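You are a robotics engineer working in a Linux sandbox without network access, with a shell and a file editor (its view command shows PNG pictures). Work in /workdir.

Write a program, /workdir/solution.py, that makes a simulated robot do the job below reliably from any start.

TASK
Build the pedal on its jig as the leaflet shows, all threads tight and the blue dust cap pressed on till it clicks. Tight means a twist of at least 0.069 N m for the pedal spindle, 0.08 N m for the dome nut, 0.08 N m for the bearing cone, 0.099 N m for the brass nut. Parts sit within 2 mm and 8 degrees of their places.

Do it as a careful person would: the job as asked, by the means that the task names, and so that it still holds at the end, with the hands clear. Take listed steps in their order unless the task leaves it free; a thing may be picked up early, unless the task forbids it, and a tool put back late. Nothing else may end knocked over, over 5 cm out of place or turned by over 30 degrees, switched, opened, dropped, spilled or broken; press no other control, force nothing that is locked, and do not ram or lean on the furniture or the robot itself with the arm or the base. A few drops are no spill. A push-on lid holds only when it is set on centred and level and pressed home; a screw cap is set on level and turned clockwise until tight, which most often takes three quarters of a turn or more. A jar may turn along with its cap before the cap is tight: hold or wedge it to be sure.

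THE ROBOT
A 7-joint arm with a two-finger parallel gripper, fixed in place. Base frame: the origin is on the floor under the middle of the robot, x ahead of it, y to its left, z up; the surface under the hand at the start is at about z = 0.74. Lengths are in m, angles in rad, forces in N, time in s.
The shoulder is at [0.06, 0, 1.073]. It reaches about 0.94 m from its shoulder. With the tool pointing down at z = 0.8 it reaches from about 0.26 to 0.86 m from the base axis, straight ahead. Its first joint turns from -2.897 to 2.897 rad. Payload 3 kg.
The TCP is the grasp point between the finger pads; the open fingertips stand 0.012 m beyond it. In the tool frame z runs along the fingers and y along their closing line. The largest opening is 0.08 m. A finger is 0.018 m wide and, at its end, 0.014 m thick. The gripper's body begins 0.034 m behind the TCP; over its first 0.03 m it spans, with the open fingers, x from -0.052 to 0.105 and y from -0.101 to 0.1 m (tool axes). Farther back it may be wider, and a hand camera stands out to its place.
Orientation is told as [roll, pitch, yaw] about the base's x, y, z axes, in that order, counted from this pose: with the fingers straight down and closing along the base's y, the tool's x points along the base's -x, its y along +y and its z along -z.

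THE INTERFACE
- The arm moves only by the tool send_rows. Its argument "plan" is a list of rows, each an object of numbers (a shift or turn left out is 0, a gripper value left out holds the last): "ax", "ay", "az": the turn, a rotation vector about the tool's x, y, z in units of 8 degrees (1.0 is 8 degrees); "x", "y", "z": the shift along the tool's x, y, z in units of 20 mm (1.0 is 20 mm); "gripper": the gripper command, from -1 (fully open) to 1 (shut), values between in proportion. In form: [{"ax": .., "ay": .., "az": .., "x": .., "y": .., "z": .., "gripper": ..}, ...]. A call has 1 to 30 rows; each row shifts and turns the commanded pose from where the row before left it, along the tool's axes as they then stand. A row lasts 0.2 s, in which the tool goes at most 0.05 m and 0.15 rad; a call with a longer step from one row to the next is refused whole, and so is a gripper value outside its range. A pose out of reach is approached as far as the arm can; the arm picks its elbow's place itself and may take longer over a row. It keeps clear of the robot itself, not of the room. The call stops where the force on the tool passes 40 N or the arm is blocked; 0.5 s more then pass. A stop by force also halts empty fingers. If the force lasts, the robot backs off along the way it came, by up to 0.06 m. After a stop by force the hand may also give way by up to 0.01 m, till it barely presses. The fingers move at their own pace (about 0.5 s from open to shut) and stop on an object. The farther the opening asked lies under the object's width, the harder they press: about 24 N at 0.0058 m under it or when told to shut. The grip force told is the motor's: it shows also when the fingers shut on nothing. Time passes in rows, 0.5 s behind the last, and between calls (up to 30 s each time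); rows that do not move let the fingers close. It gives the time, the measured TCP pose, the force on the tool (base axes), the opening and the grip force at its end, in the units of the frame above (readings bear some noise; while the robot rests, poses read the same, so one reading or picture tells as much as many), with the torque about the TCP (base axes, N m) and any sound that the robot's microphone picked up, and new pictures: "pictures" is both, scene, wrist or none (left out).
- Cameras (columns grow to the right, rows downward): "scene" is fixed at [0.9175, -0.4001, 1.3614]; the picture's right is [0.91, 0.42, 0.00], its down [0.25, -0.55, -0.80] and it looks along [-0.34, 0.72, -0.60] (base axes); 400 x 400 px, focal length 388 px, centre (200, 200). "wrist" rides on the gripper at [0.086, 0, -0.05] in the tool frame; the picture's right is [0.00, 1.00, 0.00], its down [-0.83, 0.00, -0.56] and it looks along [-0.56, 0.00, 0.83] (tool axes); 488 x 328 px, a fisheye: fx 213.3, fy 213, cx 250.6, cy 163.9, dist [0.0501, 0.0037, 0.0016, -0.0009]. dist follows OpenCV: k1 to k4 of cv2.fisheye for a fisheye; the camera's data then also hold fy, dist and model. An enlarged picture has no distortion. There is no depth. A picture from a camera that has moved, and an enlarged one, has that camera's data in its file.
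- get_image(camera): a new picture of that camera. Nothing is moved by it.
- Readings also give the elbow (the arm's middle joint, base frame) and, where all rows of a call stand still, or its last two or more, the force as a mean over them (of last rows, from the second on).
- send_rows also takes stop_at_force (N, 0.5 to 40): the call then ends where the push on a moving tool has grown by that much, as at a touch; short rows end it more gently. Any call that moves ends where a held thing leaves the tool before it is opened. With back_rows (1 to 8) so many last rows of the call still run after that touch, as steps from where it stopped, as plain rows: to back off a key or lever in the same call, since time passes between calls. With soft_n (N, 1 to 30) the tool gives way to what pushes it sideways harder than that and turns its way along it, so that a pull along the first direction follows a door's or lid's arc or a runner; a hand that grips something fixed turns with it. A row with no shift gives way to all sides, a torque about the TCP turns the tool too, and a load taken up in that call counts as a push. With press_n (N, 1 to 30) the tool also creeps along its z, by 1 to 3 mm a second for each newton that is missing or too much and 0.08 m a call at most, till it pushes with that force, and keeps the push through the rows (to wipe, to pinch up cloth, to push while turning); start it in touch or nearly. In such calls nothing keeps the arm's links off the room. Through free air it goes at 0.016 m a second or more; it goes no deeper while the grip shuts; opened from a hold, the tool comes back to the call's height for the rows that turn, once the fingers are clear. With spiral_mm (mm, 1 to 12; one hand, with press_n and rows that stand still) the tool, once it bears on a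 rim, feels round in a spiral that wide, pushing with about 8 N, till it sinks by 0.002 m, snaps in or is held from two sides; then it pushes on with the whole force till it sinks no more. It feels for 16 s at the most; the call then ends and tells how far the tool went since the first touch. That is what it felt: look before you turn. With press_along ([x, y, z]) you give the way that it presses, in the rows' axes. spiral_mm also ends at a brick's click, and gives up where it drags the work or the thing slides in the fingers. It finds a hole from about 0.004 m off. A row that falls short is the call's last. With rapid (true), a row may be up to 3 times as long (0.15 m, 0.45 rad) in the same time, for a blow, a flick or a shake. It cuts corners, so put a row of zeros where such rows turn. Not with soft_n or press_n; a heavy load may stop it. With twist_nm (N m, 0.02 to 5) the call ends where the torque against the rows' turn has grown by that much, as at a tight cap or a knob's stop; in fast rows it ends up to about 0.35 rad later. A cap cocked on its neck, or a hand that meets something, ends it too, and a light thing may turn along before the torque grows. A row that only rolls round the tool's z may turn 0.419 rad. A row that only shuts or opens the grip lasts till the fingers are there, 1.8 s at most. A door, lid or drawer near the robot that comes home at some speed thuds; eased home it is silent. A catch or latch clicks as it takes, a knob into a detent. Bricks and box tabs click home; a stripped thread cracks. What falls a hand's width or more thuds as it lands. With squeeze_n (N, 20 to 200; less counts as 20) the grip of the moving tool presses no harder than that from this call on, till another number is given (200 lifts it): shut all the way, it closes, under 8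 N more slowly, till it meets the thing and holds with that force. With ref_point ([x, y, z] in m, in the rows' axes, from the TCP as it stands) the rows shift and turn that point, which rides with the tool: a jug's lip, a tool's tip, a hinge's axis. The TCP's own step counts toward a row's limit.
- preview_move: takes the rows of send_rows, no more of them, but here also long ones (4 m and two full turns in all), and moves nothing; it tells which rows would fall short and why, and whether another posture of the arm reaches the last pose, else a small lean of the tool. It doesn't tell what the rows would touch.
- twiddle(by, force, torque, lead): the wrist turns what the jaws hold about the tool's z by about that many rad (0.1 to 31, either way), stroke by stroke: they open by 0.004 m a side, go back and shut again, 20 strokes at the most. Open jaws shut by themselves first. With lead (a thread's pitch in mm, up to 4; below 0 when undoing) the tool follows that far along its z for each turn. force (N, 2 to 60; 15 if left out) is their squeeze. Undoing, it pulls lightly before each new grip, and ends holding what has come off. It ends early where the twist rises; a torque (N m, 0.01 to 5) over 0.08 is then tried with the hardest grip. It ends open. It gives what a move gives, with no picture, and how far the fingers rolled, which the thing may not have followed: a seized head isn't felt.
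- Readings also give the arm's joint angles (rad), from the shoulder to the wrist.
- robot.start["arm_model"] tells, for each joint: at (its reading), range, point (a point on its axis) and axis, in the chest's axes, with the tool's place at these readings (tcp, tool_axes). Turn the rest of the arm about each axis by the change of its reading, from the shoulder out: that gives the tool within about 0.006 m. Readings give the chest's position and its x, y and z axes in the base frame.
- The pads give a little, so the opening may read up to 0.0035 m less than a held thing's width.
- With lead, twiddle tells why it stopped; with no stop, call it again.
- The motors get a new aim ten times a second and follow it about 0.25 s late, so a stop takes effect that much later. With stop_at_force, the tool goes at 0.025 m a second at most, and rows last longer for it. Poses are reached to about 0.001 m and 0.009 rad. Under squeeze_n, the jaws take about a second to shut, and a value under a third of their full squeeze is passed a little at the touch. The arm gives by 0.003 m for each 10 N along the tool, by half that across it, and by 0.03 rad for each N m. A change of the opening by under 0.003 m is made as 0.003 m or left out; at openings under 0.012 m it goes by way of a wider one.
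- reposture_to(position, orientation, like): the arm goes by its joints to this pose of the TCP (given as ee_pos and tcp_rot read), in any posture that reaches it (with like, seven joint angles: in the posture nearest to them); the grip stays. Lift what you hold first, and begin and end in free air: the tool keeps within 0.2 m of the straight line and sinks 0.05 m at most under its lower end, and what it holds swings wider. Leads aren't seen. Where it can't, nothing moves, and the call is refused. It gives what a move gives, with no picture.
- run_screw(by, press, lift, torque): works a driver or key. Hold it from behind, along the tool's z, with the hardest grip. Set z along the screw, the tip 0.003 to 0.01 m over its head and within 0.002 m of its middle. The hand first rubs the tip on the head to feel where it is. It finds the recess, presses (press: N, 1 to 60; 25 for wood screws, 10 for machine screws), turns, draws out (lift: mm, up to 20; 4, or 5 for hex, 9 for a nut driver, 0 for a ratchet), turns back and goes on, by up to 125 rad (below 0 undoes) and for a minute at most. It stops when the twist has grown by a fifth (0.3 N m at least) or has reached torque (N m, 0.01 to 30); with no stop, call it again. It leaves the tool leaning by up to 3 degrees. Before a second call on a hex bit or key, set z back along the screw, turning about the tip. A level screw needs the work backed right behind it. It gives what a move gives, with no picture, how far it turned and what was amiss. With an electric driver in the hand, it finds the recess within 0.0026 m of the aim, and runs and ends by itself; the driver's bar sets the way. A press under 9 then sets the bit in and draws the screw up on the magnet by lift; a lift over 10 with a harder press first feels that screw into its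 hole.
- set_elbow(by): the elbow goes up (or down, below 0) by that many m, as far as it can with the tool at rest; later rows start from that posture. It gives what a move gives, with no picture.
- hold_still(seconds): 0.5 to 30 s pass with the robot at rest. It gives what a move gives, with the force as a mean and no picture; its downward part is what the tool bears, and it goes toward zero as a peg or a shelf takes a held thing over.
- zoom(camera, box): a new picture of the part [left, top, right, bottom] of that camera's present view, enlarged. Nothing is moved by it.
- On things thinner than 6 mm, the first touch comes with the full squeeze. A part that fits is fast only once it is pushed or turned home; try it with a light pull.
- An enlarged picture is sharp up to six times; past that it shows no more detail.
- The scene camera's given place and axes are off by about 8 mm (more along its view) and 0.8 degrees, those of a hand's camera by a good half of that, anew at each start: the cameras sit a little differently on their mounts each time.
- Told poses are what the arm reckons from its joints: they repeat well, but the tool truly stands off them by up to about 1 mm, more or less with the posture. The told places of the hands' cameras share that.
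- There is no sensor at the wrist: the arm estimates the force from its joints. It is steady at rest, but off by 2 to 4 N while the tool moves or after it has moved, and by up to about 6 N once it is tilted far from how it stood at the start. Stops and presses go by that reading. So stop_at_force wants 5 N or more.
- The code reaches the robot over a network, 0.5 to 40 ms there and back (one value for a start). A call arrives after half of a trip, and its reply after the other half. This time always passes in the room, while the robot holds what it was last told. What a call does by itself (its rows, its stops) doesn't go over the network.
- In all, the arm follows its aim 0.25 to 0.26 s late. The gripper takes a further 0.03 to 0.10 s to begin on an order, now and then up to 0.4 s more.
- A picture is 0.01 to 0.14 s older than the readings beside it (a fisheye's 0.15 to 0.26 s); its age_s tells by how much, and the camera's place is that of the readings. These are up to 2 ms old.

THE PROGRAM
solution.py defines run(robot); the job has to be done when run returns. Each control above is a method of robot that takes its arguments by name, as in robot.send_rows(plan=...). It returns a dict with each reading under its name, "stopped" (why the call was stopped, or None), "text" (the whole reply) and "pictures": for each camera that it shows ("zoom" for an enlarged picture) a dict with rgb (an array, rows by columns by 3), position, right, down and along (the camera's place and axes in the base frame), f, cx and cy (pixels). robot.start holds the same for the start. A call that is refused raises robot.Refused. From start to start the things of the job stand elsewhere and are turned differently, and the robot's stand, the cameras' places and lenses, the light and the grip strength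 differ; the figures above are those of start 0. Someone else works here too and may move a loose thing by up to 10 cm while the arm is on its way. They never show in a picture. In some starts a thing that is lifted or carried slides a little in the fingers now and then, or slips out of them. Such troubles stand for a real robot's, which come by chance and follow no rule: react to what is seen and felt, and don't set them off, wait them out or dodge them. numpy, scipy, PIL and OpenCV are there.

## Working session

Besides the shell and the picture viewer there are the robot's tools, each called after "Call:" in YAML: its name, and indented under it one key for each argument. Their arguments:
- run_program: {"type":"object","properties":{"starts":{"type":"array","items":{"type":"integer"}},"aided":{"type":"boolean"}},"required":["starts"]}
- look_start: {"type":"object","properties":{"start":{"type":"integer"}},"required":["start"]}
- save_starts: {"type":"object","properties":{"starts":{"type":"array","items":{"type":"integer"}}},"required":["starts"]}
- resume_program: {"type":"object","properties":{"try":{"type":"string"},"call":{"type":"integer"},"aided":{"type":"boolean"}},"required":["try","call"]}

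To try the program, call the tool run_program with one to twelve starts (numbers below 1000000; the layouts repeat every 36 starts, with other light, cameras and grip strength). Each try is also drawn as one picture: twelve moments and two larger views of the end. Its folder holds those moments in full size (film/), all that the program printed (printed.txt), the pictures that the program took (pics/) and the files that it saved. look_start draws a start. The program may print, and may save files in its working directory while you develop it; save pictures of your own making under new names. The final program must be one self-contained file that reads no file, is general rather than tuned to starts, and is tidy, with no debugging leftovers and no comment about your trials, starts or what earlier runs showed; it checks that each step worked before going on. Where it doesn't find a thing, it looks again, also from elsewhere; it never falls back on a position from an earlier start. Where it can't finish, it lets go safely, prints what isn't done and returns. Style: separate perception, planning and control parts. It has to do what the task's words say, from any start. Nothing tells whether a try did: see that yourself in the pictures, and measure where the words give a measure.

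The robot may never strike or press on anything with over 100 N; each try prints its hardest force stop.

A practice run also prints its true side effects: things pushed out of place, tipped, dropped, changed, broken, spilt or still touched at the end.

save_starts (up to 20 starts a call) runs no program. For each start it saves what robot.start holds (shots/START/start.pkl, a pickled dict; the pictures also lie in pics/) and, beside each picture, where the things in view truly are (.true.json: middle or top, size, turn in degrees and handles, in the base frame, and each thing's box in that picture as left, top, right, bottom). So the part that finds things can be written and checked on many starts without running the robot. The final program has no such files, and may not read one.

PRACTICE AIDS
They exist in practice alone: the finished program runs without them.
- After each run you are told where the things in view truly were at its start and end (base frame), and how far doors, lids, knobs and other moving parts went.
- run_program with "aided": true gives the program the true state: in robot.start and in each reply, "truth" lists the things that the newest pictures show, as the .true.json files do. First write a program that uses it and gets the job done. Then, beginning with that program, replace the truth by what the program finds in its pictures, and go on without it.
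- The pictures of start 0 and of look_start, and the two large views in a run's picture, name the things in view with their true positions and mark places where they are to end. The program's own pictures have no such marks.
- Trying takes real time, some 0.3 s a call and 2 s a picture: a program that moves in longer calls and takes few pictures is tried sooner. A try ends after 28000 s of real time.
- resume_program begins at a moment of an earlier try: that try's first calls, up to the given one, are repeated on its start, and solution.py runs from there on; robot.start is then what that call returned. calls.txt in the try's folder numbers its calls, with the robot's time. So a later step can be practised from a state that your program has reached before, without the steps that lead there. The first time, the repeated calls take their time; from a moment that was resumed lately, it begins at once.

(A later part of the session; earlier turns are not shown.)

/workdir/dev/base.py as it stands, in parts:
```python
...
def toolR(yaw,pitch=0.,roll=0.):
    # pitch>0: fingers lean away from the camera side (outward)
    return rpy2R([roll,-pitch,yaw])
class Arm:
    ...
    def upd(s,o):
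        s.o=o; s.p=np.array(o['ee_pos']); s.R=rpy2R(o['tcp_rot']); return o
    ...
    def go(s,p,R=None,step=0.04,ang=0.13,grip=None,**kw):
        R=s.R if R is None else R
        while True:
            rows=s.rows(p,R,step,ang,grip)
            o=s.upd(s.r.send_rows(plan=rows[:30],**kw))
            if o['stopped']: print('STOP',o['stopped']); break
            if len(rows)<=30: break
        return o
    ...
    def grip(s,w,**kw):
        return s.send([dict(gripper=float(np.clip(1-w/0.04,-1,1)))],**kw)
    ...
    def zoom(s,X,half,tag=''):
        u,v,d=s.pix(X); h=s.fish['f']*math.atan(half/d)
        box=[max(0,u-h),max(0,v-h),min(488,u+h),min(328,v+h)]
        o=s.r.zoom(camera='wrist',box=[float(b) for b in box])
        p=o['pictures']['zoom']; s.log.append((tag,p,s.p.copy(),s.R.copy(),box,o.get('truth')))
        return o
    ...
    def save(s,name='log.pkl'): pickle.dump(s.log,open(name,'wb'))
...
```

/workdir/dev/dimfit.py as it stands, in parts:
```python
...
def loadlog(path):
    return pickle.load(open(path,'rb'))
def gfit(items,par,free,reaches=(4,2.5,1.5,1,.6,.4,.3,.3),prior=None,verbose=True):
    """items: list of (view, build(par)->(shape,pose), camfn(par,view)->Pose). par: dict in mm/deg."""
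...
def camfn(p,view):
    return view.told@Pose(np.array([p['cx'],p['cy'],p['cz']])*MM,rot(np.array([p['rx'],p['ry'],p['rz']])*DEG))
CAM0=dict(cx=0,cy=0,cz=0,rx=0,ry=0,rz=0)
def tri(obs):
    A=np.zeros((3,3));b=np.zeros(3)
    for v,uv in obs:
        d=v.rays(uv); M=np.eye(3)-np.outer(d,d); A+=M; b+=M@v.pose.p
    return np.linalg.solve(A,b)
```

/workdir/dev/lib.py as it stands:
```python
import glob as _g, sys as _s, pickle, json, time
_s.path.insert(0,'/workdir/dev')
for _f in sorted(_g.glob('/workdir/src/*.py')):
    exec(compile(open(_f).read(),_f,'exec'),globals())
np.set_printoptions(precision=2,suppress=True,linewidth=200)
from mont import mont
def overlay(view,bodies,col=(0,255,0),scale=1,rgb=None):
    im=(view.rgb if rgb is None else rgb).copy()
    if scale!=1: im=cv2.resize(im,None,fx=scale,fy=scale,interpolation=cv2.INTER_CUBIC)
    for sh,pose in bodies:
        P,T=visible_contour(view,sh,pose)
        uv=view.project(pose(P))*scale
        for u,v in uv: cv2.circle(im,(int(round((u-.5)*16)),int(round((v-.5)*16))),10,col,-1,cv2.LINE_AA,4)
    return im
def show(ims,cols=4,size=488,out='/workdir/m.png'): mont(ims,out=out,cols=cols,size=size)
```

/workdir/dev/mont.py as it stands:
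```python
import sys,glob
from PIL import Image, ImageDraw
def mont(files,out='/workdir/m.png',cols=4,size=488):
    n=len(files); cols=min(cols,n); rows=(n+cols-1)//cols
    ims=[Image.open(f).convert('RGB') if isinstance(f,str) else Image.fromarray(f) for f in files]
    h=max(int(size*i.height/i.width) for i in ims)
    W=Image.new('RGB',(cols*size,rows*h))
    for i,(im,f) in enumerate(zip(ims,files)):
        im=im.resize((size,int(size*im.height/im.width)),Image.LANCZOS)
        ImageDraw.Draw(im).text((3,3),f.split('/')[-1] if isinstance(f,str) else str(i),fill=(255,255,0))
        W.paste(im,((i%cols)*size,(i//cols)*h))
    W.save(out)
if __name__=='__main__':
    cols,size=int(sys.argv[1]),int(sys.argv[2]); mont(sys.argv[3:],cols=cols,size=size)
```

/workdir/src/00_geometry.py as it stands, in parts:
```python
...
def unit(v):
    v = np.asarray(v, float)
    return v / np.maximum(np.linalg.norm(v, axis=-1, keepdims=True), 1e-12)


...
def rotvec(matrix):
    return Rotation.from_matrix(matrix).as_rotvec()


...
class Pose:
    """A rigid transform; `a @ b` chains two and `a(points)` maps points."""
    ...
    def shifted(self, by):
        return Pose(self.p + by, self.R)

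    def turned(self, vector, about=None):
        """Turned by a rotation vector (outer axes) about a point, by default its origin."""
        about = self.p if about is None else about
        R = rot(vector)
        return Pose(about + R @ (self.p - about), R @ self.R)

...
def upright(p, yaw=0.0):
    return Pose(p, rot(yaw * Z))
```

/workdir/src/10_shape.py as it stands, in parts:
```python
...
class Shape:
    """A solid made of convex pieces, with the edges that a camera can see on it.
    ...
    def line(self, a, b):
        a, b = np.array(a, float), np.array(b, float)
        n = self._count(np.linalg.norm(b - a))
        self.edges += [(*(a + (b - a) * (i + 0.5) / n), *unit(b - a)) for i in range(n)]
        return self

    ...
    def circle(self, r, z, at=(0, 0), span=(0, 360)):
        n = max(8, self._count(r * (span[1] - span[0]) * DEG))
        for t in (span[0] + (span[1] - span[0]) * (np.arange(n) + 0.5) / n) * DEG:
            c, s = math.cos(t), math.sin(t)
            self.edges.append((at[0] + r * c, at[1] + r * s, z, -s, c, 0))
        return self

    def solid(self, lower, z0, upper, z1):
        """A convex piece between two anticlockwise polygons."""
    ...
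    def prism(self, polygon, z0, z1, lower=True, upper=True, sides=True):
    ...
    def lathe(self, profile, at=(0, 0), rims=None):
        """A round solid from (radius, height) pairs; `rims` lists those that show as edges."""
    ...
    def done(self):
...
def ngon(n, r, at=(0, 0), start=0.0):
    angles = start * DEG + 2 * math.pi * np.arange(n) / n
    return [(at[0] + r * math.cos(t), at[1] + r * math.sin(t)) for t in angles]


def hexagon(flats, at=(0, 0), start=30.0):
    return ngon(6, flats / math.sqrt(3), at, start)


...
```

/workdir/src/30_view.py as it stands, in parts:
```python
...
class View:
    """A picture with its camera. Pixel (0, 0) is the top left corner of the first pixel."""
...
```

View /workdir/m.png

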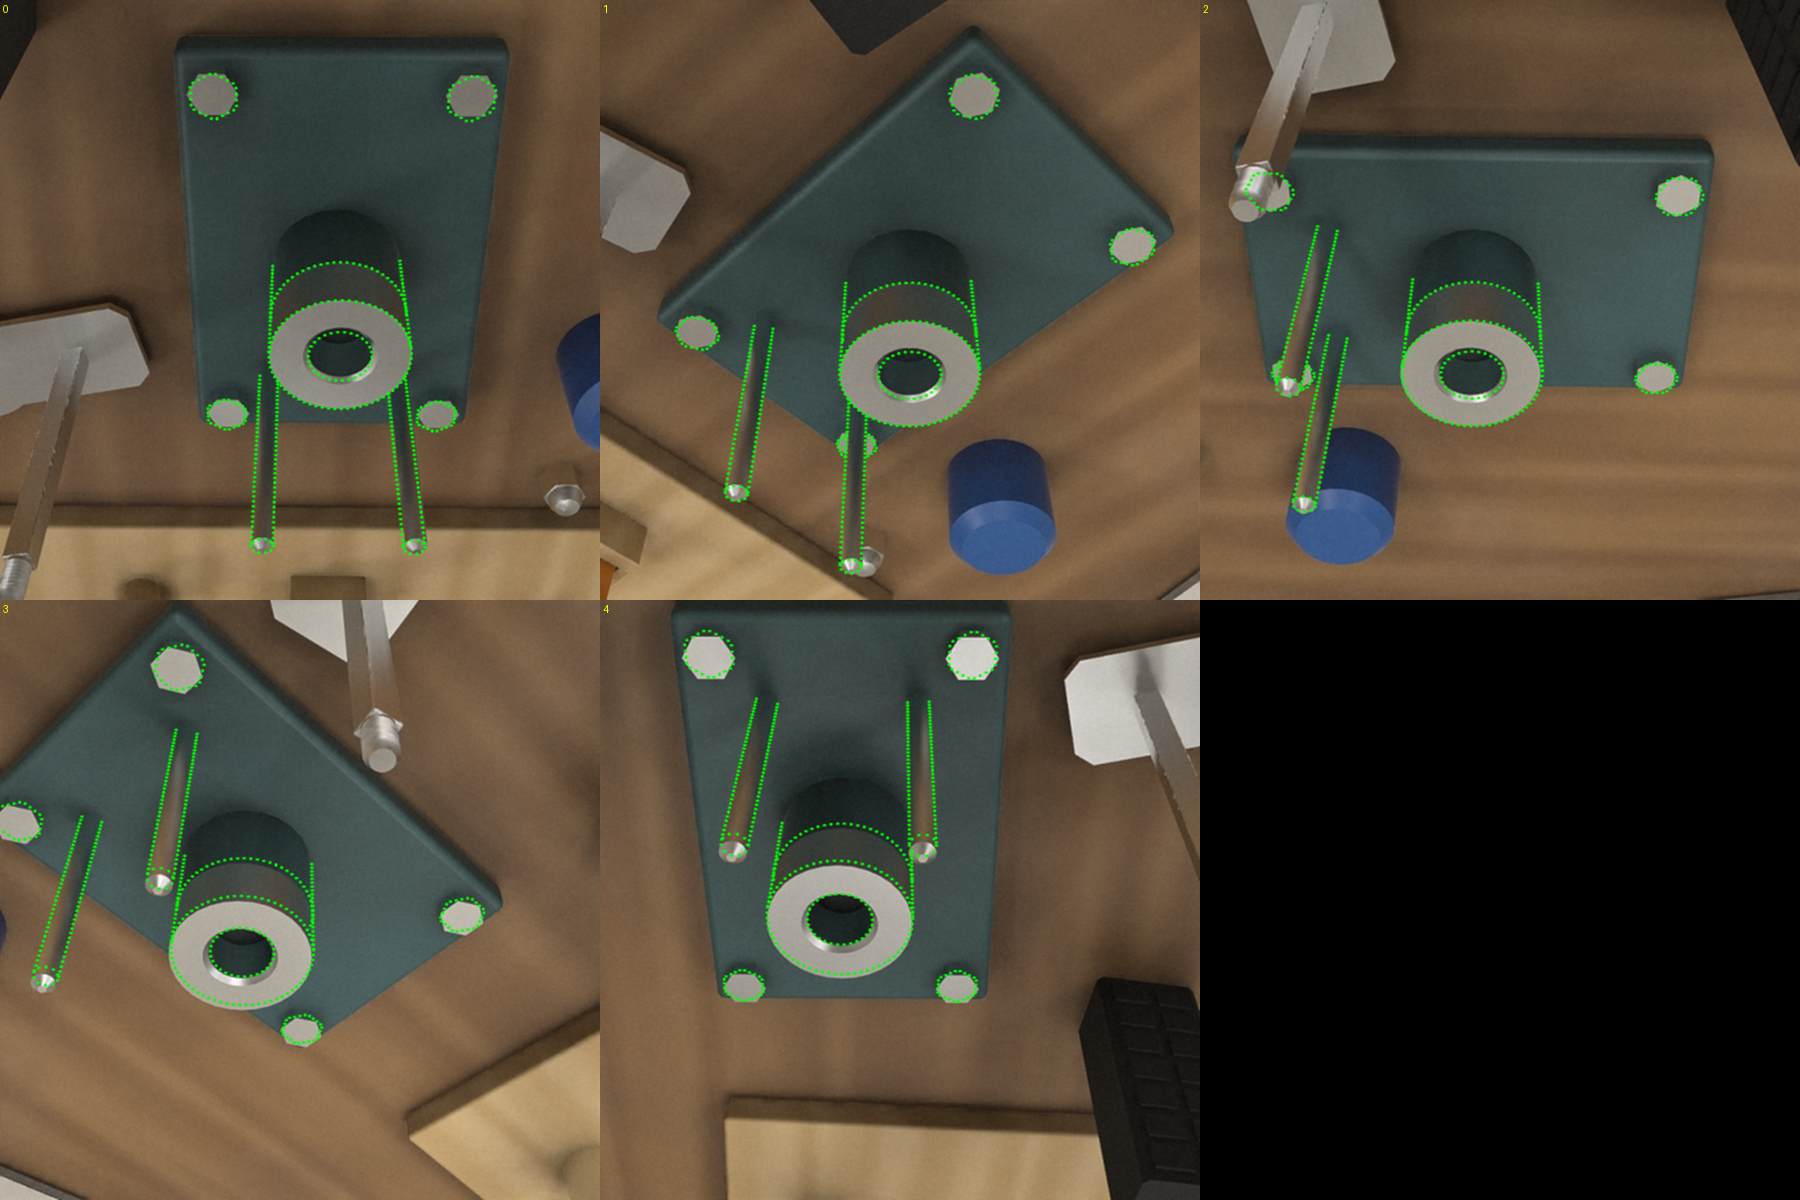

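```bash
cd /workdir; python3 - <<'E'
import re
s=open('dev/base.py').read()
s=s.replace("s.log.append((tag,p,s.p.copy(),s.R.copy(),box,o.get('truth')))","s.log.append((tag,p,s.p.copy(),s.R.copy(),box,o.get('truth'),s.o.get('joint angles'),s.o['opening']))")
open('dev/base.py','w').write(s)
E
cat > dev/e4.py <<'E'
def run(robot):
    a=Arm(robot); t=time.time()
    J=np.array([0.5764,0.3496,0.77])
    a.go([0.4,0.3,1.0],toolR(math.radians(45)))
    rng=np.random.default_rng(0)
    for k,(yaw,pitch,roll,d,z) in enumerate([(-60,0,0,.09,.86),(-30,0,0,.09,.86),(0,0,0,.09,.86),(30,0,0,.09,.86),(60,0,0,.09,.86),(90,0,0,.09,.86),(120,0,0,.09,.86),(150,0,0,.09,.86),(180,0,0,.09,.86),
        (135,0,0,.09,.92),(90,0,15,.12,.92),(45,0,0,.12,.92),(45,0,0,.05,.92),(45,0,0,.2,.92),(45,20,0,.2,.92),(45,35,0,.22,.90),(45,-20,0,.05,.92),(45,0,0,.12,1.0),(0,20,0,.15,.92),(0,0,20,.12,.92),(0,0,-20,.12,.92),(-45,0,0,.12,.92),(30,0,0,.09,.86)]):
        y=math.radians(yaw); R=toolR(y,math.radians(pitch),math.radians(roll))
        p=np.array([J[0]-d*math.cos(y),J[1]-d*math.sin(y),0])-R@a.camp; p[2]=z
        a.go(p,R); o1=a.o
        a.upd(robot.hold_still(seconds=1.0))
        print(k,np.round((np.array(o1['ee_pos'])-p)*1e3,1),np.round((a.p-p)*1e3,1),np.round(Rot.from_matrix(a.R@R.T).as_rotvec()*1e3,1),a.o['contact_force'],a.o['joint angles'])
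        a.zoom(J,0.068,('jig',k))
        if k in (0,3,6,11,17):
            for w in (0.08,0.04,0.015):
                a.grip(w); a.upd(robot.hold_still(seconds=0.5))
                for sy in ((-1,1) if w>0.03 else (0,)):
                    a.zoom(a.p+a.R@np.array([0,sy*(w/2+0.006),-0.004]),0.024,('finger',a.o['opening'],sy))
            a.grip(0.08)
    print(a.o['text'])
    a.save()
E
cat dev/base.py dev/e4.py > solution.py
```

```text
(no output)
```

Call:
run_program:
  starts: [17]

```text
start 17: the program ran to its end; ended at 111 s after 130 calls; force stops 0; side effects: none; picture: runs/006_start17/film.png
truly, at the start (base frame, m): red seal ring middle [0.272, 0.425, 0.766], turned -49.0 degrees; ball cage middle [0.312, 0.38, 0.764], turned -49.0 degrees; ball cage middle [0.352, 0.335, 0.764], turned -49.0 degrees; rod plate middle [0.535, 0.25, 0.783], turned 57.0 degrees; pedal barrel middle [0.471, 0.467, 0.785], turned -49.0 degrees; rubber block middle [0.468, 0.342, 0.775], turned -144.0 degrees; amber reflector middle [0.67, 0.257, 0.779], turned -45.0 degrees; rubber block middle [0.622, 0.046, 0.775], turned -105.0 degrees; amber reflector middle [0.711, 0.216, 0.779], turned -45.0 degrees; cup plate middle [0.351, 0.415, 0.767], turned -49.0 degrees; cone washer middle [0.668, 0.173, 0.763], turned -45.0 degrees; pedal spindle middle [0.414, 0.53, 0.816], turned -49.0 degrees; dome nut middle [0.817, 0.24, 0.756], turned -150.0 degrees; dome nut middle [0.689, 0.337, 0.746], turned -163.0 degrees; bearing cone middle [0.627, 0.214, 0.766], turned -45.0 degrees; brass nut middle [0.709, 0.132, 0.763], turned -45.0 degrees
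truly, at the end (base frame, m): red seal ring middle [0.272, 0.425, 0.766], turned -49.0 degrees; ball cage middle [0.352, 0.335, 0.764], turned -49.0 degrees; rod plate middle [0.535, 0.25, 0.783], turned 57.0 degrees; pedal barrel middle [0.471, 0.467, 0.785], turned -49.0 degrees; rubber block middle [0.468, 0.342, 0.775], turned -144.0 degrees; amber reflector middle [0.67, 0.257, 0.779], turned -45.0 degrees; rubber block middle [0.622, 0.046, 0.775], turned -105.0 degrees; amber reflector middle [0.711, 0.216, 0.779], turned -45.0 degrees; cup plate middle [0.351, 0.415, 0.767], turned -49.0 degrees; cone washer middle [0.668, 0.173, 0.763], turned -45.0 degrees; pedal spindle middle [0.414, 0.53, 0.816], turned -49.0 degrees; dome nut middle [0.817, 0.24, 0.756], turned -150.0 degrees; dome nut middle [0.689, 0.337, 0.746], turned -163.0 degrees; bearing cone middle [0.627, 0.214, 0.766], turned -45.0 degrees; brass nut middle [0.709, 0.132, 0.763], turned -45.0 degrees; blue dust cap middle [0.659, 0.378, 0.754], turned -74.0 degrees
, 1.943, -0.002, 0.693, -0.972]
6 [-0.1  0.2 -0.5] [ 0.   0.2 -0.4] [-0.5  0.9  3.6] [0.0, -0.4, -0.5] [0.485, 0.515, 0.11, 1.934, -0.084, 0.698, -1.452]
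7 [ 0.2 -0.2  0.6] [ 0.4 -0.4  0.7] [-1.  -1.7 -5. ] [0.5, -1.4, -0.6] [0.391, 0.524, 0.209, 1.927, -0.164, 0.707, -1.915]
8 [-0.3  0.7  0.1] [-0.3  0.7  0.1] [-7.  -0.   6.6] [-0.7, -0.8, -0.1] [0.323, 0.539, 0.288, 1.915, -0.23, 0.724, -2.403]
9 [-0.  -0.5  0.1] [ 0.1 -0.6  0. ] [5.7 1.4 2.8] [0.1, -1.1, 0.5] [0.407, 0.414, 0.194, 1.922, -0.098, 0.813, -1.707]
10 [0.2 0.4 0.6] [0.3 0.3 0.5] [-3.  -1.8 -2.8] [0.5, -0.2, -1.4] [0.422, 0.442, 0.115, 1.829, 0.089, 1.101, -1.084]
11 [0.1 0.4 0. ] [-0.3  0.3 -0.2] [-1.4  4.2 -3.4] [0.3, -1.3, -0.8] [0.595, 0.323, -0.012, 2.053, 0.007, 0.77, -0.202]
12 [-0.4  0.5 -0.1] [-0.8 -0.  -0.2] [ 6.4 -3.5 -3.4] [0.0, -0.7, 0.1] [0.644, 0.499, -0.044, 1.773, 0.031, 0.864, -0.197]
13 [ 0.9 -0.9  0.9] [ 0.9 -0.7  0.9] [-0.   2.8  1.6] [1.8, -0.3, 0.1] [0.606, 0.127, -0.056, 2.339, 0.014, 0.677, -0.248]
14 [-0.  -0.1 -0.3] [ 0.1  0.2 -0.2] [-3.6  3.6  3.6] [-0.2, -2.6, -0.1] [0.557, 0.099, 0.028, 2.517, 0.337, 0.199, -0.525]
15 [-0.4  0.   0.2] [-0.4 -0.1 -0.1] [ 1.9 -5.4  1.9] [-0.1, -2.5, 0.0] [0.286, 0.187, 0.387, 2.361, 2.135, 0.01, -2.272]
16 [ 0.7 -0.3 -0.1] [ 0.8 -0.3  0.2] [-2.7  0.  -2.7] [0.5, 0.5, 0.2] [1.171, 0.796, -0.752, 1.466, 0.417, 1.426, -0.424]
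17 [-1.2 -0.  -1. ] [-0.1 -0.4 -0.6] [ 2.1 -0.7  1.6] [0.4, 0.6, 0.4] [1.468, 0.332, -0.946, 1.99, 0.328, 0.977, -0.428]
18 [0.2 0.2 0.4] [0.  0.5 0.5] [-0.  -1.9 -2. ] [1.4, -0.7, 0.1] [1.775, 0.508, -1.065, 2.271, 0.496, 0.398, 0.387]
19 [-0.3  0.7 -0.1] [-0.3  0.1 -0.4] [-3.1  4.   0. ] [0.2, -1.4, -0.6] [1.276, 0.407, -0.693, 2.089, 0.88, 0.716, -0.028]
20 [ 0.7 -1.   0.6] [ 0.1 -0.3  0.7] [ 3.1 -2.  -2. ] [1.4, 0.4, 0.1] [1.534, 0.656, -0.972, 1.885, 0.281, 1.082, 0.457]
21 [ 0.3  0.1 -0.8] [ 0.2 -0.  -0.8] [-2.8 -0.   3.4] [0.3, -0.9, -1.6] [1.534, 0.649, -0.986, 1.913, 0.667, 0.949, 1.009]
22 [0.  0.2 0.1] [-0.4  0.6  0. ] [-0.7 -2.7 -1.6] [0.2, -0.4, -0.3] [1.241, 0.635, -0.688, 1.922, 0.562, 0.784, -0.284]
time: 111.5
ee_pos: [0.574, 0.3481, 0.86]
tcp_rot: [-0.002, -0.002, 0.522]
contact_force: [0.2, -0.4, -0.3]
mean force: [0.21, -0.27, -0.26]
ft_torque: [0.14, 0.06, 0.02]
opening: 0.0799
gripper_force: 0.1
joint angles: [1.241, 0.635, -0.688, 1.922, 0.562, 0.784, -0.284]
elbow: [0.187, 0.2089, 1.2889]
chest position: [0.0, -0.0001, 1.073]
chest axes: [[1.0, 0.0, 0.0], [0.0, 1.0, 0.0], [0.0, 0.0, 1.0]]
```

```bash
cd /workdir; cat > dev/fit2.py <<'E'
from dimfit import *
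L=loadlog('/workdir/runs/006_start17/log.pkl')
L=[l for l in L if l[0][0]=='jig']
V=[View(l[1]) for l in L]
am=pickle.load(open('/workdir/shots/17/start.pkl','rb'))['arm_model']
def chain(q):
    T=Pose((0,0,1.073)); out=[]
    for i in range(7):
        a=unit(am['axis'][i]); pt=np.array(am['point'][i]); out.append((T(pt),T.R@a))
        T=T@Pose().turned(a*(q[i]-am['at'][i]),pt)
    return T@Pose(am['tcp'],np.array(am['tool_axes']).T),out
for v,l in zip(V,L):
    T,v.axes=chain(l[6]); v.k=l[0][1]
    if v.k<4: print((T.p-l[2])*1e3,rotvec(T.R@l[3].T)*1e3)
def jig(p):
    s=Shape(2.5)
    s.solid(box(p['L'],p['W']),0,box(p['L'],p['W']),p['H'])
    s.lathe([(p['rb'],p['H']),(p['rb'],p['hs']),(p['rb'],p['hb'])],rims=(1,2))
    for sx in (1,-1):
        for sy in (1,-1):
            s.prism(hexagon(p['af'],(sx*p['bx'],sy*p['by']),p['ha']),p['H'],p['bh'],lower=False,sides=False)
    for sy in (1,-1): s.lathe([(p['pr'],p['H']),(p['pr'],p['ph'])],(p['px'],sy*p['py']),rims=())
    return s.done(),upright(np.array([p['x'],p['y'],p['z']])*MM,p['a']*DEG)
p=pickle.load(open('/workdir/dev/p_jig.pkl','rb')); p['ha']=30
for i in range(7): p['j%d'%i]=0
def camj(p,v):
    T=v.told
    for i,(pt,a) in enumerate(v.axes): T=T.turned(a*p['j%d'%i]*MM,pt)
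    return T@Pose(np.array([p['cx'],p['cy'],p['cz']])*MM,rot(np.array([p['rx'],p['ry'],p['rz']])*DEG))
if __name__=='__main__':
    it=[(v,jig,camj) for v in V]
    p=gfit(it,p,'x y z a cx cy cz rx ry rz'.split(),reaches=(4,3,2,1.5,1.))
    p=gfit(it,p,'x y z a cx cy cz rx ry rz j1 j2 j3 j4 j5 rb af bx by ha bh'.split(),reaches=(2,1.5,1,.7,.5,.4))
    for v in V:
        q=dict(p,tx=0,ty=0,tz=0,ta=0,tb=0,tc=0)
        cam=lambda q,v: camj(q,v).turned(np.array([q['ta'],q['tb'],q['tc']])*MM,np.array([p['x'],p['y'],770])*MM).shifted(np.array([q['tx'],q['ty'],q['tz']])*MM)
        print(v.k,end=' '); gfit([(v,jig,cam)],q,'tx ty tz ta tb tc'.split(),reaches=(2,1,.6,.4,.3),prior=dict(ta=3,tb=3,tc=3))
    pickle.dump(p,open('/workdir/dev/p_jig2.pkl','wb'))
E
time python3 dev/fit2.py
```

```text
[-0.26 -0.62 -0.27] [ 0.13  1.22 -1.22]
[-0.9   0.46 -0.28] [0.3  1.92 0.67]
[-0.78  0.51 -0.21] [1.79 1.48 0.26]
[0.15 0.33 0.25] [ 0.11 -1.5   1.93]
rms 0.168 inl 0.50 | x=576.12(0.01) y=349.91(0.01) z=742.15(0.03) a=-44.88(0.01) cx=1.70(0.02) cy=-0.86(0.03) cz=-0.45(0.02) rx=-0.11(0.01) ry=0.11(0.01) rz=-0.36(0.01)
rms 0.076 inl 0.64 | x=576.39(0.02) y=350.29(0.03) z=742.37(0.02) a=-44.91(0.01) cx=1.72(0.01) cy=-0.92(0.02) cz=-1.08(0.02) rx=-0.11(0.00) ry=0.11(0.00) rz=-0.32(0.00) j1=0.21(0.04) j2=0.53(0.04) j3=-0.92(0.04) j4=-1.32(0.03) j5=-0.21(0.02) rb=16.00(0.00) af=10.30(0.01) bx=48.80(0.01) by=28.89(0.00) ha=29.96(0.10) bh=12.11(0.01)
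0 rms 0.040 inl 0.64 | tx=-0.15(0.01) ty=0.15(0.01) tz=0.35(0.02) ta=-0.10(0.18) tb=0.37(0.18) tc=0.26(0.13)
1 rms 0.042 inl 0.67 | tx=-0.33(0.01) ty=-0.02(0.01) tz=0.09(0.02) ta=-0.29(0.19) tb=0.26(0.20) tc=-0.10(0.14)
2 rms 0.043 inl 0.70 | tx=-0.03(0.01) ty=-0.16(0.01) tz=0.35(0.02) ta=-0.42(0.18) tb=0.12(0.21) tc=-0.01(0.14)
3 rms 0.038 inl 0.72 | tx=-0.04(0.01) ty=-0.02(0.01) tz=0.20(0.02) ta=-0.65(0.16) tb=-0.14(0.18) tc=-0.17(0.13)
4 rms 0.042 inl 0.80 | tx=-0.12(0.01) ty=0.02(0.01) tz=-0.12(0.02) ta=-0.65(0.18) tb=-0.27(0.18) tc=-0.02(0.13)
5 rms 0.037 inl 0.72 | tx=0.01(0.00) ty=-0.02(0.01) tz=-0.06(0.02) ta=-0.21(0.17) tb=-0.11(0.15) tc=0.08(0.12)
6 rms 0.041 inl 0.67 | tx=-0.17(0.01) ty=0.07(0.01) tz=0.17(0.02) ta=-0.25(0.19) tb=-0.07(0.17) tc=-0.05(0.13)
7 rms 0.042 inl 0.64 | tx=-0.00(0.01) ty=-0.02(0.01) tz=-0.04(0.02) ta=-0.18(0.18) tb=-0.01(0.19) tc=0.13(0.13)
8 rms 0.045 inl 0.74 | tx=0.04(0.01) ty=0.08(0.01) tz=-0.04(0.02) ta=0.34(0.18) tb=-0.07(0.21) tc=-0.22(0.14)
9 rms 0.050 inl 0.75 | tx=-0.05(0.01) ty=-0.03(0.01) tz=-0.34(0.03) ta=-0.58(0.23) tb=0.26(0.23) tc=0.40(0.15)
10 rms 0.038 inl 0.72 | tx=-0.02(0.00) ty=0.12(0.01) tz=-0.16(0.02) ta=-0.25(0.18) tb=-0.11(0.15) tc=0.39(0.12)
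11 rms 0.039 inl 0.78 | tx=0.36(0.01) ty=-0.24(0.01) tz=-0.38(0.02) ta=-0.48(0.17) tb=0.06(0.18) tc=0.09(0.13)
12 rms 0.040 inl 0.60 | tx=-0.13(0.01) ty=0.07(0.01) tz=0.20(0.02) ta=-0.43(0.17) tb=-0.12(0.18) tc=0.20(0.12)
13 rms 0.043 inl 0.75 | tx=0.05(0.02) ty=0.23(0.02) tz=0.07(0.03) ta=-0.62(0.18) tb=-0.16(0.19) tc=0.07(0.17)
14 rms 0.047 inl 0.78 | tx=0.19(0.02) ty=0.11(0.02) tz=-0.15(0.03) ta=-0.73(0.20) tb=-0.09(0.20) tc=0.12(0.19)
15 rms 0.050 inl 0.79 | tx=0.04(0.03) ty=0.02(0.02) tz=0.00(0.02) ta=-0.70(0.20) tb=-0.12(0.22) tc=-0.19(0.22)
16 rms 0.040 inl 0.65 | tx=0.00(0.01) ty=0.07(0.01) tz=-0.08(0.03) ta=-0.37(0.18) tb=-0.19(0.19) tc=0.11(0.12)
17 rms 0.042 inl 0.77 | tx=0.16(0.01) ty=-0.05(0.01) tz=-0.50(0.03) ta=-0.08(0.19) tb=0.11(0.20) tc=-0.17(0.13)
18 rms 0.043 inl 0.70 | tx=-0.11(0.02) ty=0.04(0.01) tz=0.10(0.02) ta=-0.06(0.17) tb=0.12(0.21) tc=-0.26(0.14)
19 rms 0.046 inl 0.62 | tx=0.15(0.02) ty=0.03(0.01) tz=-0.42(0.03) ta=-0.30(0.20) tb=0.21(0.23) tc=0.14(0.15)
20 rms 0.048 inl 0.71 | tx=0.06(0.02) ty=0.02(0.01) tz=-0.11(0.03) ta=-0.25(0.21) tb=0.05(0.24) tc=0.12(0.15)
21 rms 0.045 inl 0.64 | tx=0.28(0.01) ty=-0.12(0.01) tz=-0.14(0.03) ta=-0.02(0.21) tb=0.23(0.21) tc=-0.10(0.14)
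22 rms 0.040 inl 0.74 | tx=0.06(0.01) ty=0.01(0.01) tz=-0.10(0.02) ta=-0.51(0.17) tb=-0.15(0.19) tc=-0.04(0.13)
real	0m5.333s
user	0m5.827s
sys	0m0.159s
```

```bash
cd /workdir; cat > dev/fit3.py <<'E'
from dimfit import *
L=loadlog('/workdir/runs/006_start17/log.pkl')
p=pickle.load(open('/workdir/dev/p_jig2.pkl','rb'))
ms=[]
for l in L:
    v=View(l[1]); ms.append(Pose(l[2],l[3]).inv()@v.told)
mp=np.mean([m.p for m in ms],0); mR=Rotation.from_matrix([m.R for m in ms]).mean().as_matrix()
print(mp*1e3,np.round(mR,5),np.round(rotvec(mR),5).tolist())
np.set_printoptions(precision=4); print(mR); np.set_printoptions(precision=2)
MOUNT=Pose(mp,mR)
L5=loadlog('/workdir/runs/005_start17/log.pkl')[:6]
V=[View(l[1]) for l in L5]
for v in V: v.told=MOUNT; v.pose=camfn(p,v)
def T(obs,sy):
    o=[]
    for i,uv in obs:
        v=V[i]; v.pose=camfn(p,v).shifted(-sy*Y*L5[i][0][1]/2); o.append((v,uv))
    return tri(o)*1e3
for n,o in dict(tip_in=[(0,(366,59)),(2,(342,60)),(4,(149,62))],tip_b=[(0,(283,57)),(2,(263,58)),(4,(68,60))],top_b=[(0,(223,170)),(2,(218,173)),(4,(41,182))],back_b=[(0,(278,244)),(2,(261,248)),(4,(74,262))],back_in=[(0,(343,243)),(2,(327,248)),(4,(142,263))],top_out=[(0,(179,169)),(2,(174,171)),(4,(-3,181))],tip_out=[(0,(250,57)),(2,(230,58)),(4,(35,60))],knee=[(0,(84,336)),(2,(107,342))]).items(): print(n,T(o,-1))
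E
python3 dev/fit3.py; python3 - <<'E'
import pickle,sys
sys.path.insert(0,'/workdir/dev')
from mont import mont
import numpy as np
L=pickle.load(open('/workdir/runs/006_start17/log.pkl','rb'))
f=[l for l in L if l[0][0]=='finger']
g=lambda im:(255*(im/255.)**0.5).astype(np.uint8)
mont([g(f[0][1]['rgb'][20:300,160:440]),g(f[6][1]['rgb'][20:300,20:300]),g(f[4][1]['rgb'])],cols=3,size=620)
E
```

```text
[ 87.55   0.61 -51.  ] [[ 0.   -0.83 -0.56]
 [ 1.    0.    0.  ]
 [-0.   -0.56  0.83]] [-0.46816, -0.46731, 1.51953]
[[ 0.0003 -0.8269 -0.5623]
 [ 1.      0.      0.0006]
 [-0.0005 -0.5623  0.8269]]
tip_in [ 4.32 -0.34 13.1 ]
tip_b [ 7.55 -9.79 10.88]
top_b [ 7.74 -9.67 -4.86]
back_b [-8.46 -8.06 -5.31]
back_in [-9.25 -0.12 -4.9 ]
top_out [  8.89 -14.04  -5.39]
tip_out [  8.45 -13.58  10.17]
knee [  9.53 -13.17 -22.21]
```

View /workdir/m.png

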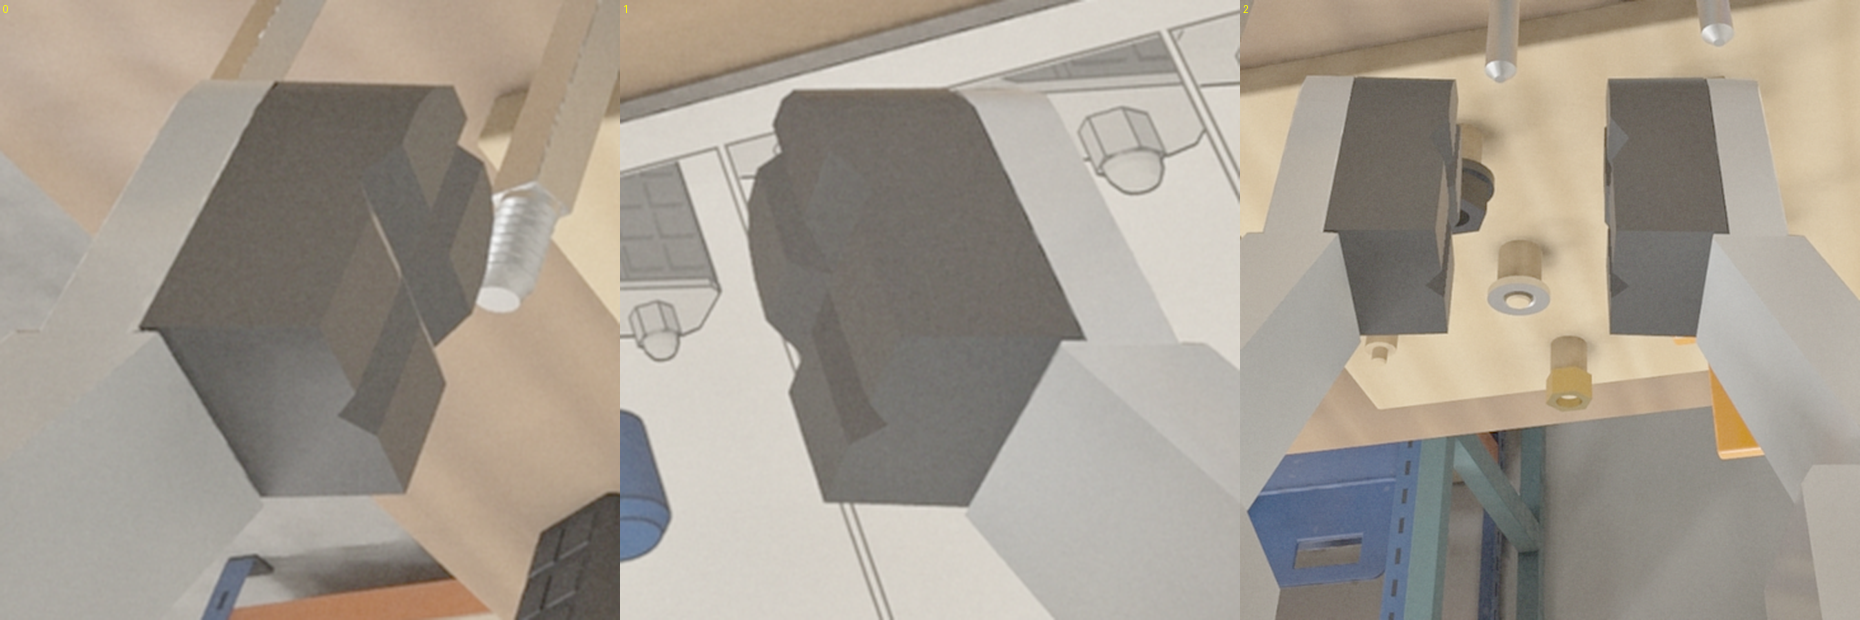

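```bash
cd /workdir; cat > dev/fit4.py <<'E'
from dimfit import *
L=loadlog('/workdir/runs/006_start17/log.pkl')
p=pickle.load(open('/workdir/dev/p_jig2.pkl','rb'))
MOUNT=Pose(np.array([87.55,0.61,-51.0])*MM,rot([-0.46816, -0.46731, 1.51953]))
F=[l for l in L if l[0][0]=='finger']
print([l[0][1] for l in F])
def finger(p,sy,w):
    s=Shape(0.7); s.solid(box(1,1),100,box(1,1),101)
    q=lambda x,u,z:(x,sy*(w/2+u)+p['oy'],z)
    s.line(q(p['xf'],1,p['zt']),q(p['xf'],8,p['zt']))
    s.line(q(p['xf'],p['u1'],-4.5),q(p['xf'],p['u2'],8))
    s.line(q(p['xb'],1,p['zt']),q(p['xb'],7,p['zt']))
    s.line(q(p['xs'],1,p['zs']),q(p['xs'],11,p['zs']))
    s.line(q(p['xf'],p['u3'],-4.5),q(p['xf'],p['u4'],8))
    s.line(q(7,p['u5'],p['zt']),q(-8,p['u6'],p['zt']))
    return s.done(),Pose()
p.update(xf=8.4,zt=-5.1,u1=9.6,u2=9.5,xb=-8.9,xs=7.5,zs=10.9,u3=14,u4=13.5,u5=8.3,u6=8,oy=0)
ims=[]
for sy in (-1,1):
    it=[]
    for l in F:
        w={80:80,40:40,15:15}[5*round(l[0][1]*200)]
        if l[0][2] in (sy,0):
            v=View(l[1]); v.told=MOUNT; it.append((v,(lambda p,w=w,sy=sy:finger(p,sy,w)),camfn))
    q=gfit(it,p,'xf zt u1 u2 xb zs u3 u4 u5 u6'.split(),reaches=(1.2,.8,.5,.4,.3,.2,.2))
    ims+=[overlay(v,[b(q)])[:330] for v,b,c in it[:3]]
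show(ims,3,600)
E
python3 dev/fit4.py
```

```text
[0.0801, 0.0801, 0.0399, 0.0399, 0.015, 0.0801, 0.0801, 0.0399, 0.0399, 0.015, 0.0799, 0.0799, 0.0399, 0.0399, 0.015, 0.0797, 0.0797, 0.0398, 0.0398, 0.0148, 0.0801, 0.0801, 0.0399, 0.0399, 0.015]
rms 0.040 inl 0.78 | xf=8.46(0.01) zt=-5.43(0.01) u1=9.38(0.01) u2=9.42(0.01) xb=-8.32(0.01) zs=10.82(0.00) u3=14.44(0.01) u4=14.40(0.01) u5=8.10(0.01) u6=8.09(0.01)
rms 0.035 inl 0.79 | xf=8.61(0.01) zt=-5.61(0.00) u1=9.35(0.00) u2=9.35(0.00) xb=-7.99(0.01) zs=10.87(0.00) u3=14.26(0.01) u4=13.97(0.01) u5=7.89(0.00) u6=7.89(0.00)
```

View /workdir/m.png

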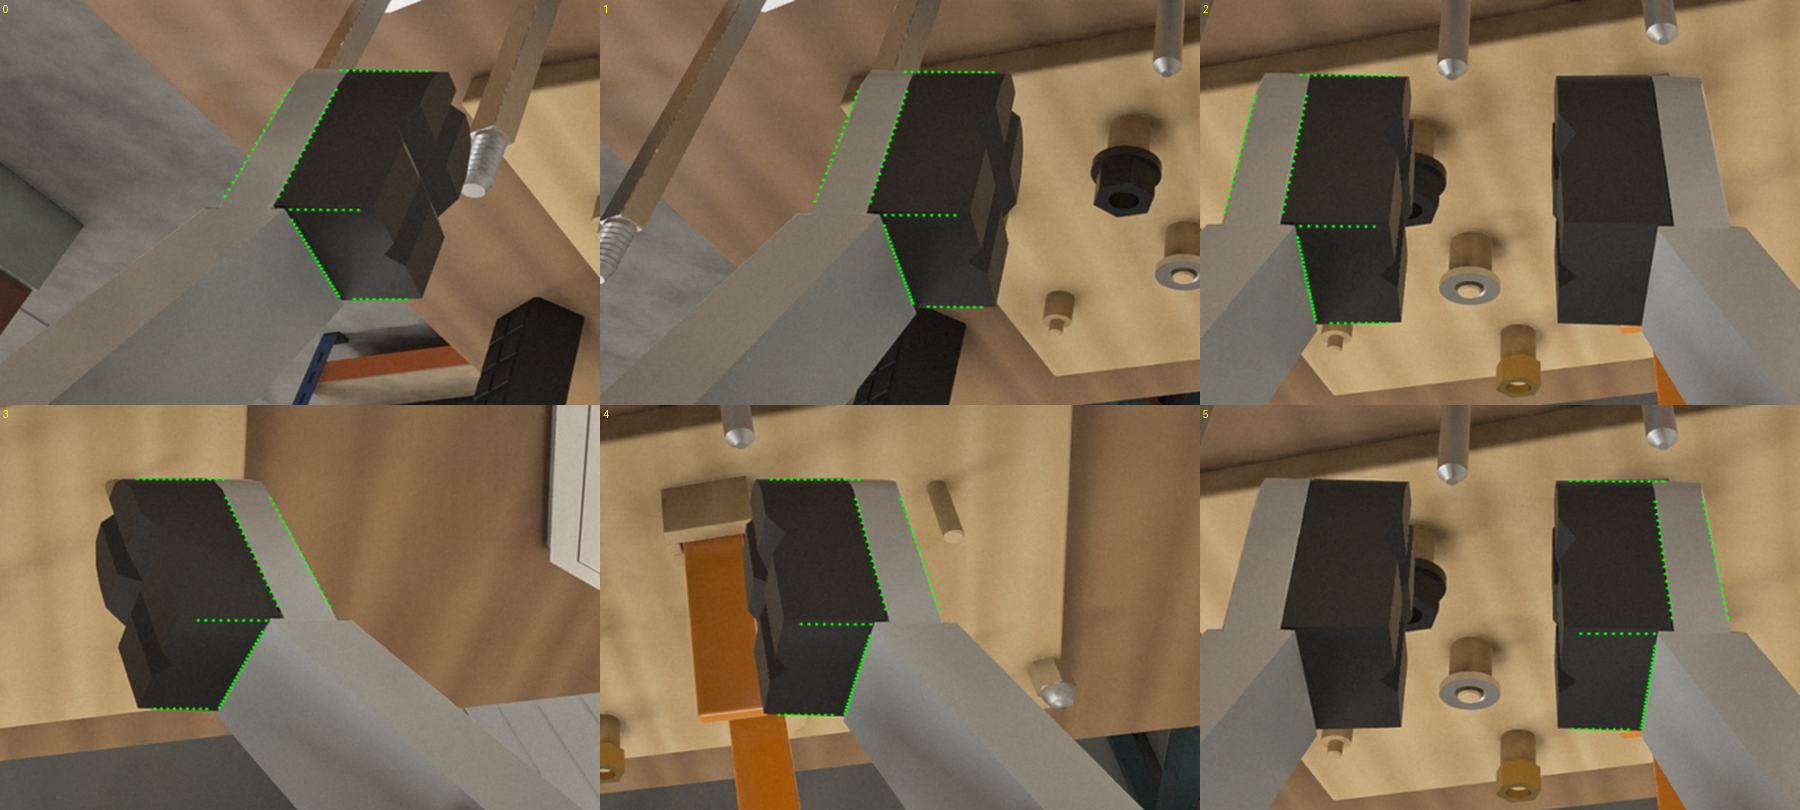

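```bash
cd /workdir; cat > dev/fit5.py <<'E'
from dimfit import *
import sys
L=loadlog('/workdir/runs/005_start17/log.pkl')
P0=pickle.load(open('/workdir/dev/p_jig2.pkl','rb'))
P0={k:P0[k] for k in CAM0}
def do(name,build,p,free,which=None,skip=(),reaches=(3,2,1.5,1,.7,.5,.4,.3),c=None):
    q=[l for l in L if l[0][0]==name]
    cs=sorted(set(l[0][3] for l in q)); c0=cs[which or 0]
    V=[View(l[1]) for i,l in enumerate([l for l in q if l[0][3]==c0]) if i not in skip]
    p=dict(P0,x=c0[0]*1e3,y=c0[1]*1e3,z=c0[2]*1e3+2,**p); it=[]; sl=[]
    for i,v in enumerate(V):
        ks=['v%d%s'%(i,a) for a in 'xyz']; sl+=ks
        for k in ks: p[k]=0
        it.append((v,build,lambda p,v,ks=ks:camfn(p,v).shifted(np.array([p[k] for k in ks])*MM)))
    p=gfit(it,p,['x','y','z']+(['a'] if 'a' in free.split() else []),reaches=reaches[:4],verbose=False)
    p=gfit(it,p,['x','y','z']+free.split()+sl,reaches=reaches[2:],prior={k:0.25 for k in sl},verbose=False)
    print(name,' '.join('%s=%.2f'%(k,p[k]) for k in ['x','y','z']+free.split()))
    return [overlay(v,[build(p)]) for v in V]
def at(s,p,dz=0): return s.done(),upright(np.array([p['x'],p['y'],p['z']+dz])*MM,p.get('a',0)*DEG)
ims=[]
def ring(p): return at(Shape(1).lathe([(p['ro'],-p['h']/2),(p['ro'],p['h']/2)]).circle(p['ri'],p['h']/2),p)
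ims+=do('red seal ring',ring,dict(ro=14,ri=10.3,h=4.5),'ro ri h')[1:2]
ims+=do('ball cage',ring,dict(ro=10.7,ri=6.2,h=2),'ro ri h')[1:2]
ims+=do('cone washer',ring,dict(ro=8.7,ri=4.6,h=2),'ro ri h')[1:2]
ims+=do('pedal barrel',ring,dict(ro=8.2,ri=6.2,h=70),'ro ri')[1:2]
def nut(p): return at(Shape(1).prism(hexagon(p['af']),-p['h']/2,p['h']/2).circle(p['ri'],p['h']/2),p)
ims+=do('brass nut',nut,dict(af=13,ri=4,h=6.5,a=-45),'af ri h a')[1:2]
def cone(p): return at(Shape(1).prism(hexagon(p['af']),p['h2'],6).circle(p['ri'],6).lathe([(p['ro'],p['h1']),(p['ro'],p['h2'])]),p)
ims+=do('bearing cone',cone,dict(af=14,ri=4,h1=-4,h2=-2,ro=9.8,a=-45),'af ri h1 h2 ro a')[1:2]
def refl(p): return at(Shape(1.5).prism(box(p['t'],p['w']),-17,29,lower=False),p)
ims+=do('amber reflector',refl,dict(t=4,w=16,a=-45),'t w a')[1:2]
def plate(s,p,z0,z1):
    a,b,c,r=p['l']/2,p['w']/2,p['c'],p['r']; e=math.sqrt(r*r-b*b); t=math.degrees(math.asin(b/r))
    s.solid(box(p['l'],p['w'],cut=c),z0,box(p['l'],p['w'],cut=c),z1).solid(ngon(12,r),z0,ngon(12,r),z1)
    for z in (z0,z1):
        for k in (1,-1):
            pts=[(k*e,-b),(k*(a-c),-b),(k*a,c-b),(k*a,b-c),(k*(a-c),b),(k*e,b)]
            for u,v in zip(pts,pts[1:]): s.line((*u,z),(*v,z))
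        s.circle(r,z,span=(t,180-t)).circle(r,z,span=(180+t,360-t))
    return s
def cup(p):
    s=plate(Shape(1.5),p,-3,p['z1']); s.circle(p['rh'],p['z1'],(p['hx'],0)).circle(p['rh'],p['z1'],(-p['hx'],0)).lathe([(p['ro'],p['z1']),(p['ro'],p['z2'])],rims=(1,)).circle(p['ri'],p['z2']).circle(p['rc'],p['z1'])
    return at(s,p)
ims+=do('cup plate',cup,dict(l=95,w=28,c=4,r=17,z1=-1,rh=3.4,hx=29,ro=13.3,ri=12,z2=3,rc=5.3,a=-49),'l w c r z1 rh hx ro ri z2 rc a')[1:3]
def rod(p):
    s=plate(Shape(1.5),p,p['z0'],-37.5); s.circle(p['rc'],-37.5)
    for k in (1,-1): s.prism(box(p['s'],p['s'],(k*p['hx'],0)),-37.5,p['z2'],lower=False).lathe([(p['rt'],p['z2']),(p['rt'],p['z3']-1),(p['rt2'],p['z3'])],(k*p['hx'],0),rims=(2,))
    return at(s,p)
ims+=do('rod plate',rod,dict(l=95,w=28,c=4,r=17,z0=-39.5,rc=6,hx=29,s=7,z2=32.5,z3=43,rt=3,rt2=2,a=57),'l w c r z0 rc hx s z2 z3 rt rt2 a')[1:4]
show(ims,4,488)
E
python3 dev/fit5.py
```

```text
red seal ring x=272.32 y=425.20 z=766.41 ro=14.13 ri=10.11 h=4.43
ball cage x=312.10 y=380.43 z=764.02 ro=10.72 ri=6.25 h=1.42
cone washer x=668.01 y=172.97 z=764.24 ro=9.03 ri=4.78 h=0.03
pedal barrel x=470.06 y=466.73 z=784.25 ro=8.57 ri=5.91
brass nut x=708.70 y=131.84 z=763.64 af=13.01 ri=4.07 h=6.97 a=-45.23
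bearing cone x=627.11 y=213.90 z=766.60 af=15.01 ri=4.08 h1=-3.97 h2=-1.45 ro=9.72 a=-45.31
amber reflector x=669.30 y=256.04 z=778.64 t=3.69 w=15.55 a=-44.43
cup plate x=350.95 y=414.47 z=767.16 l=95.82 w=28.21 c=4.10 r=16.98 z1=-0.48 rh=3.38 hx=29.89 ro=13.40 ri=12.05 z2=2.80 rc=5.30 a=-48.71
rod plate x=534.27 y=250.07 z=784.72 l=95.82 w=28.40 c=4.03 r=17.02 z0=-39.87 rc=5.79 hx=29.91 s=5.77 z2=30.84 z3=40.93 rt=2.95 rt2=2.03 a=57.61
```

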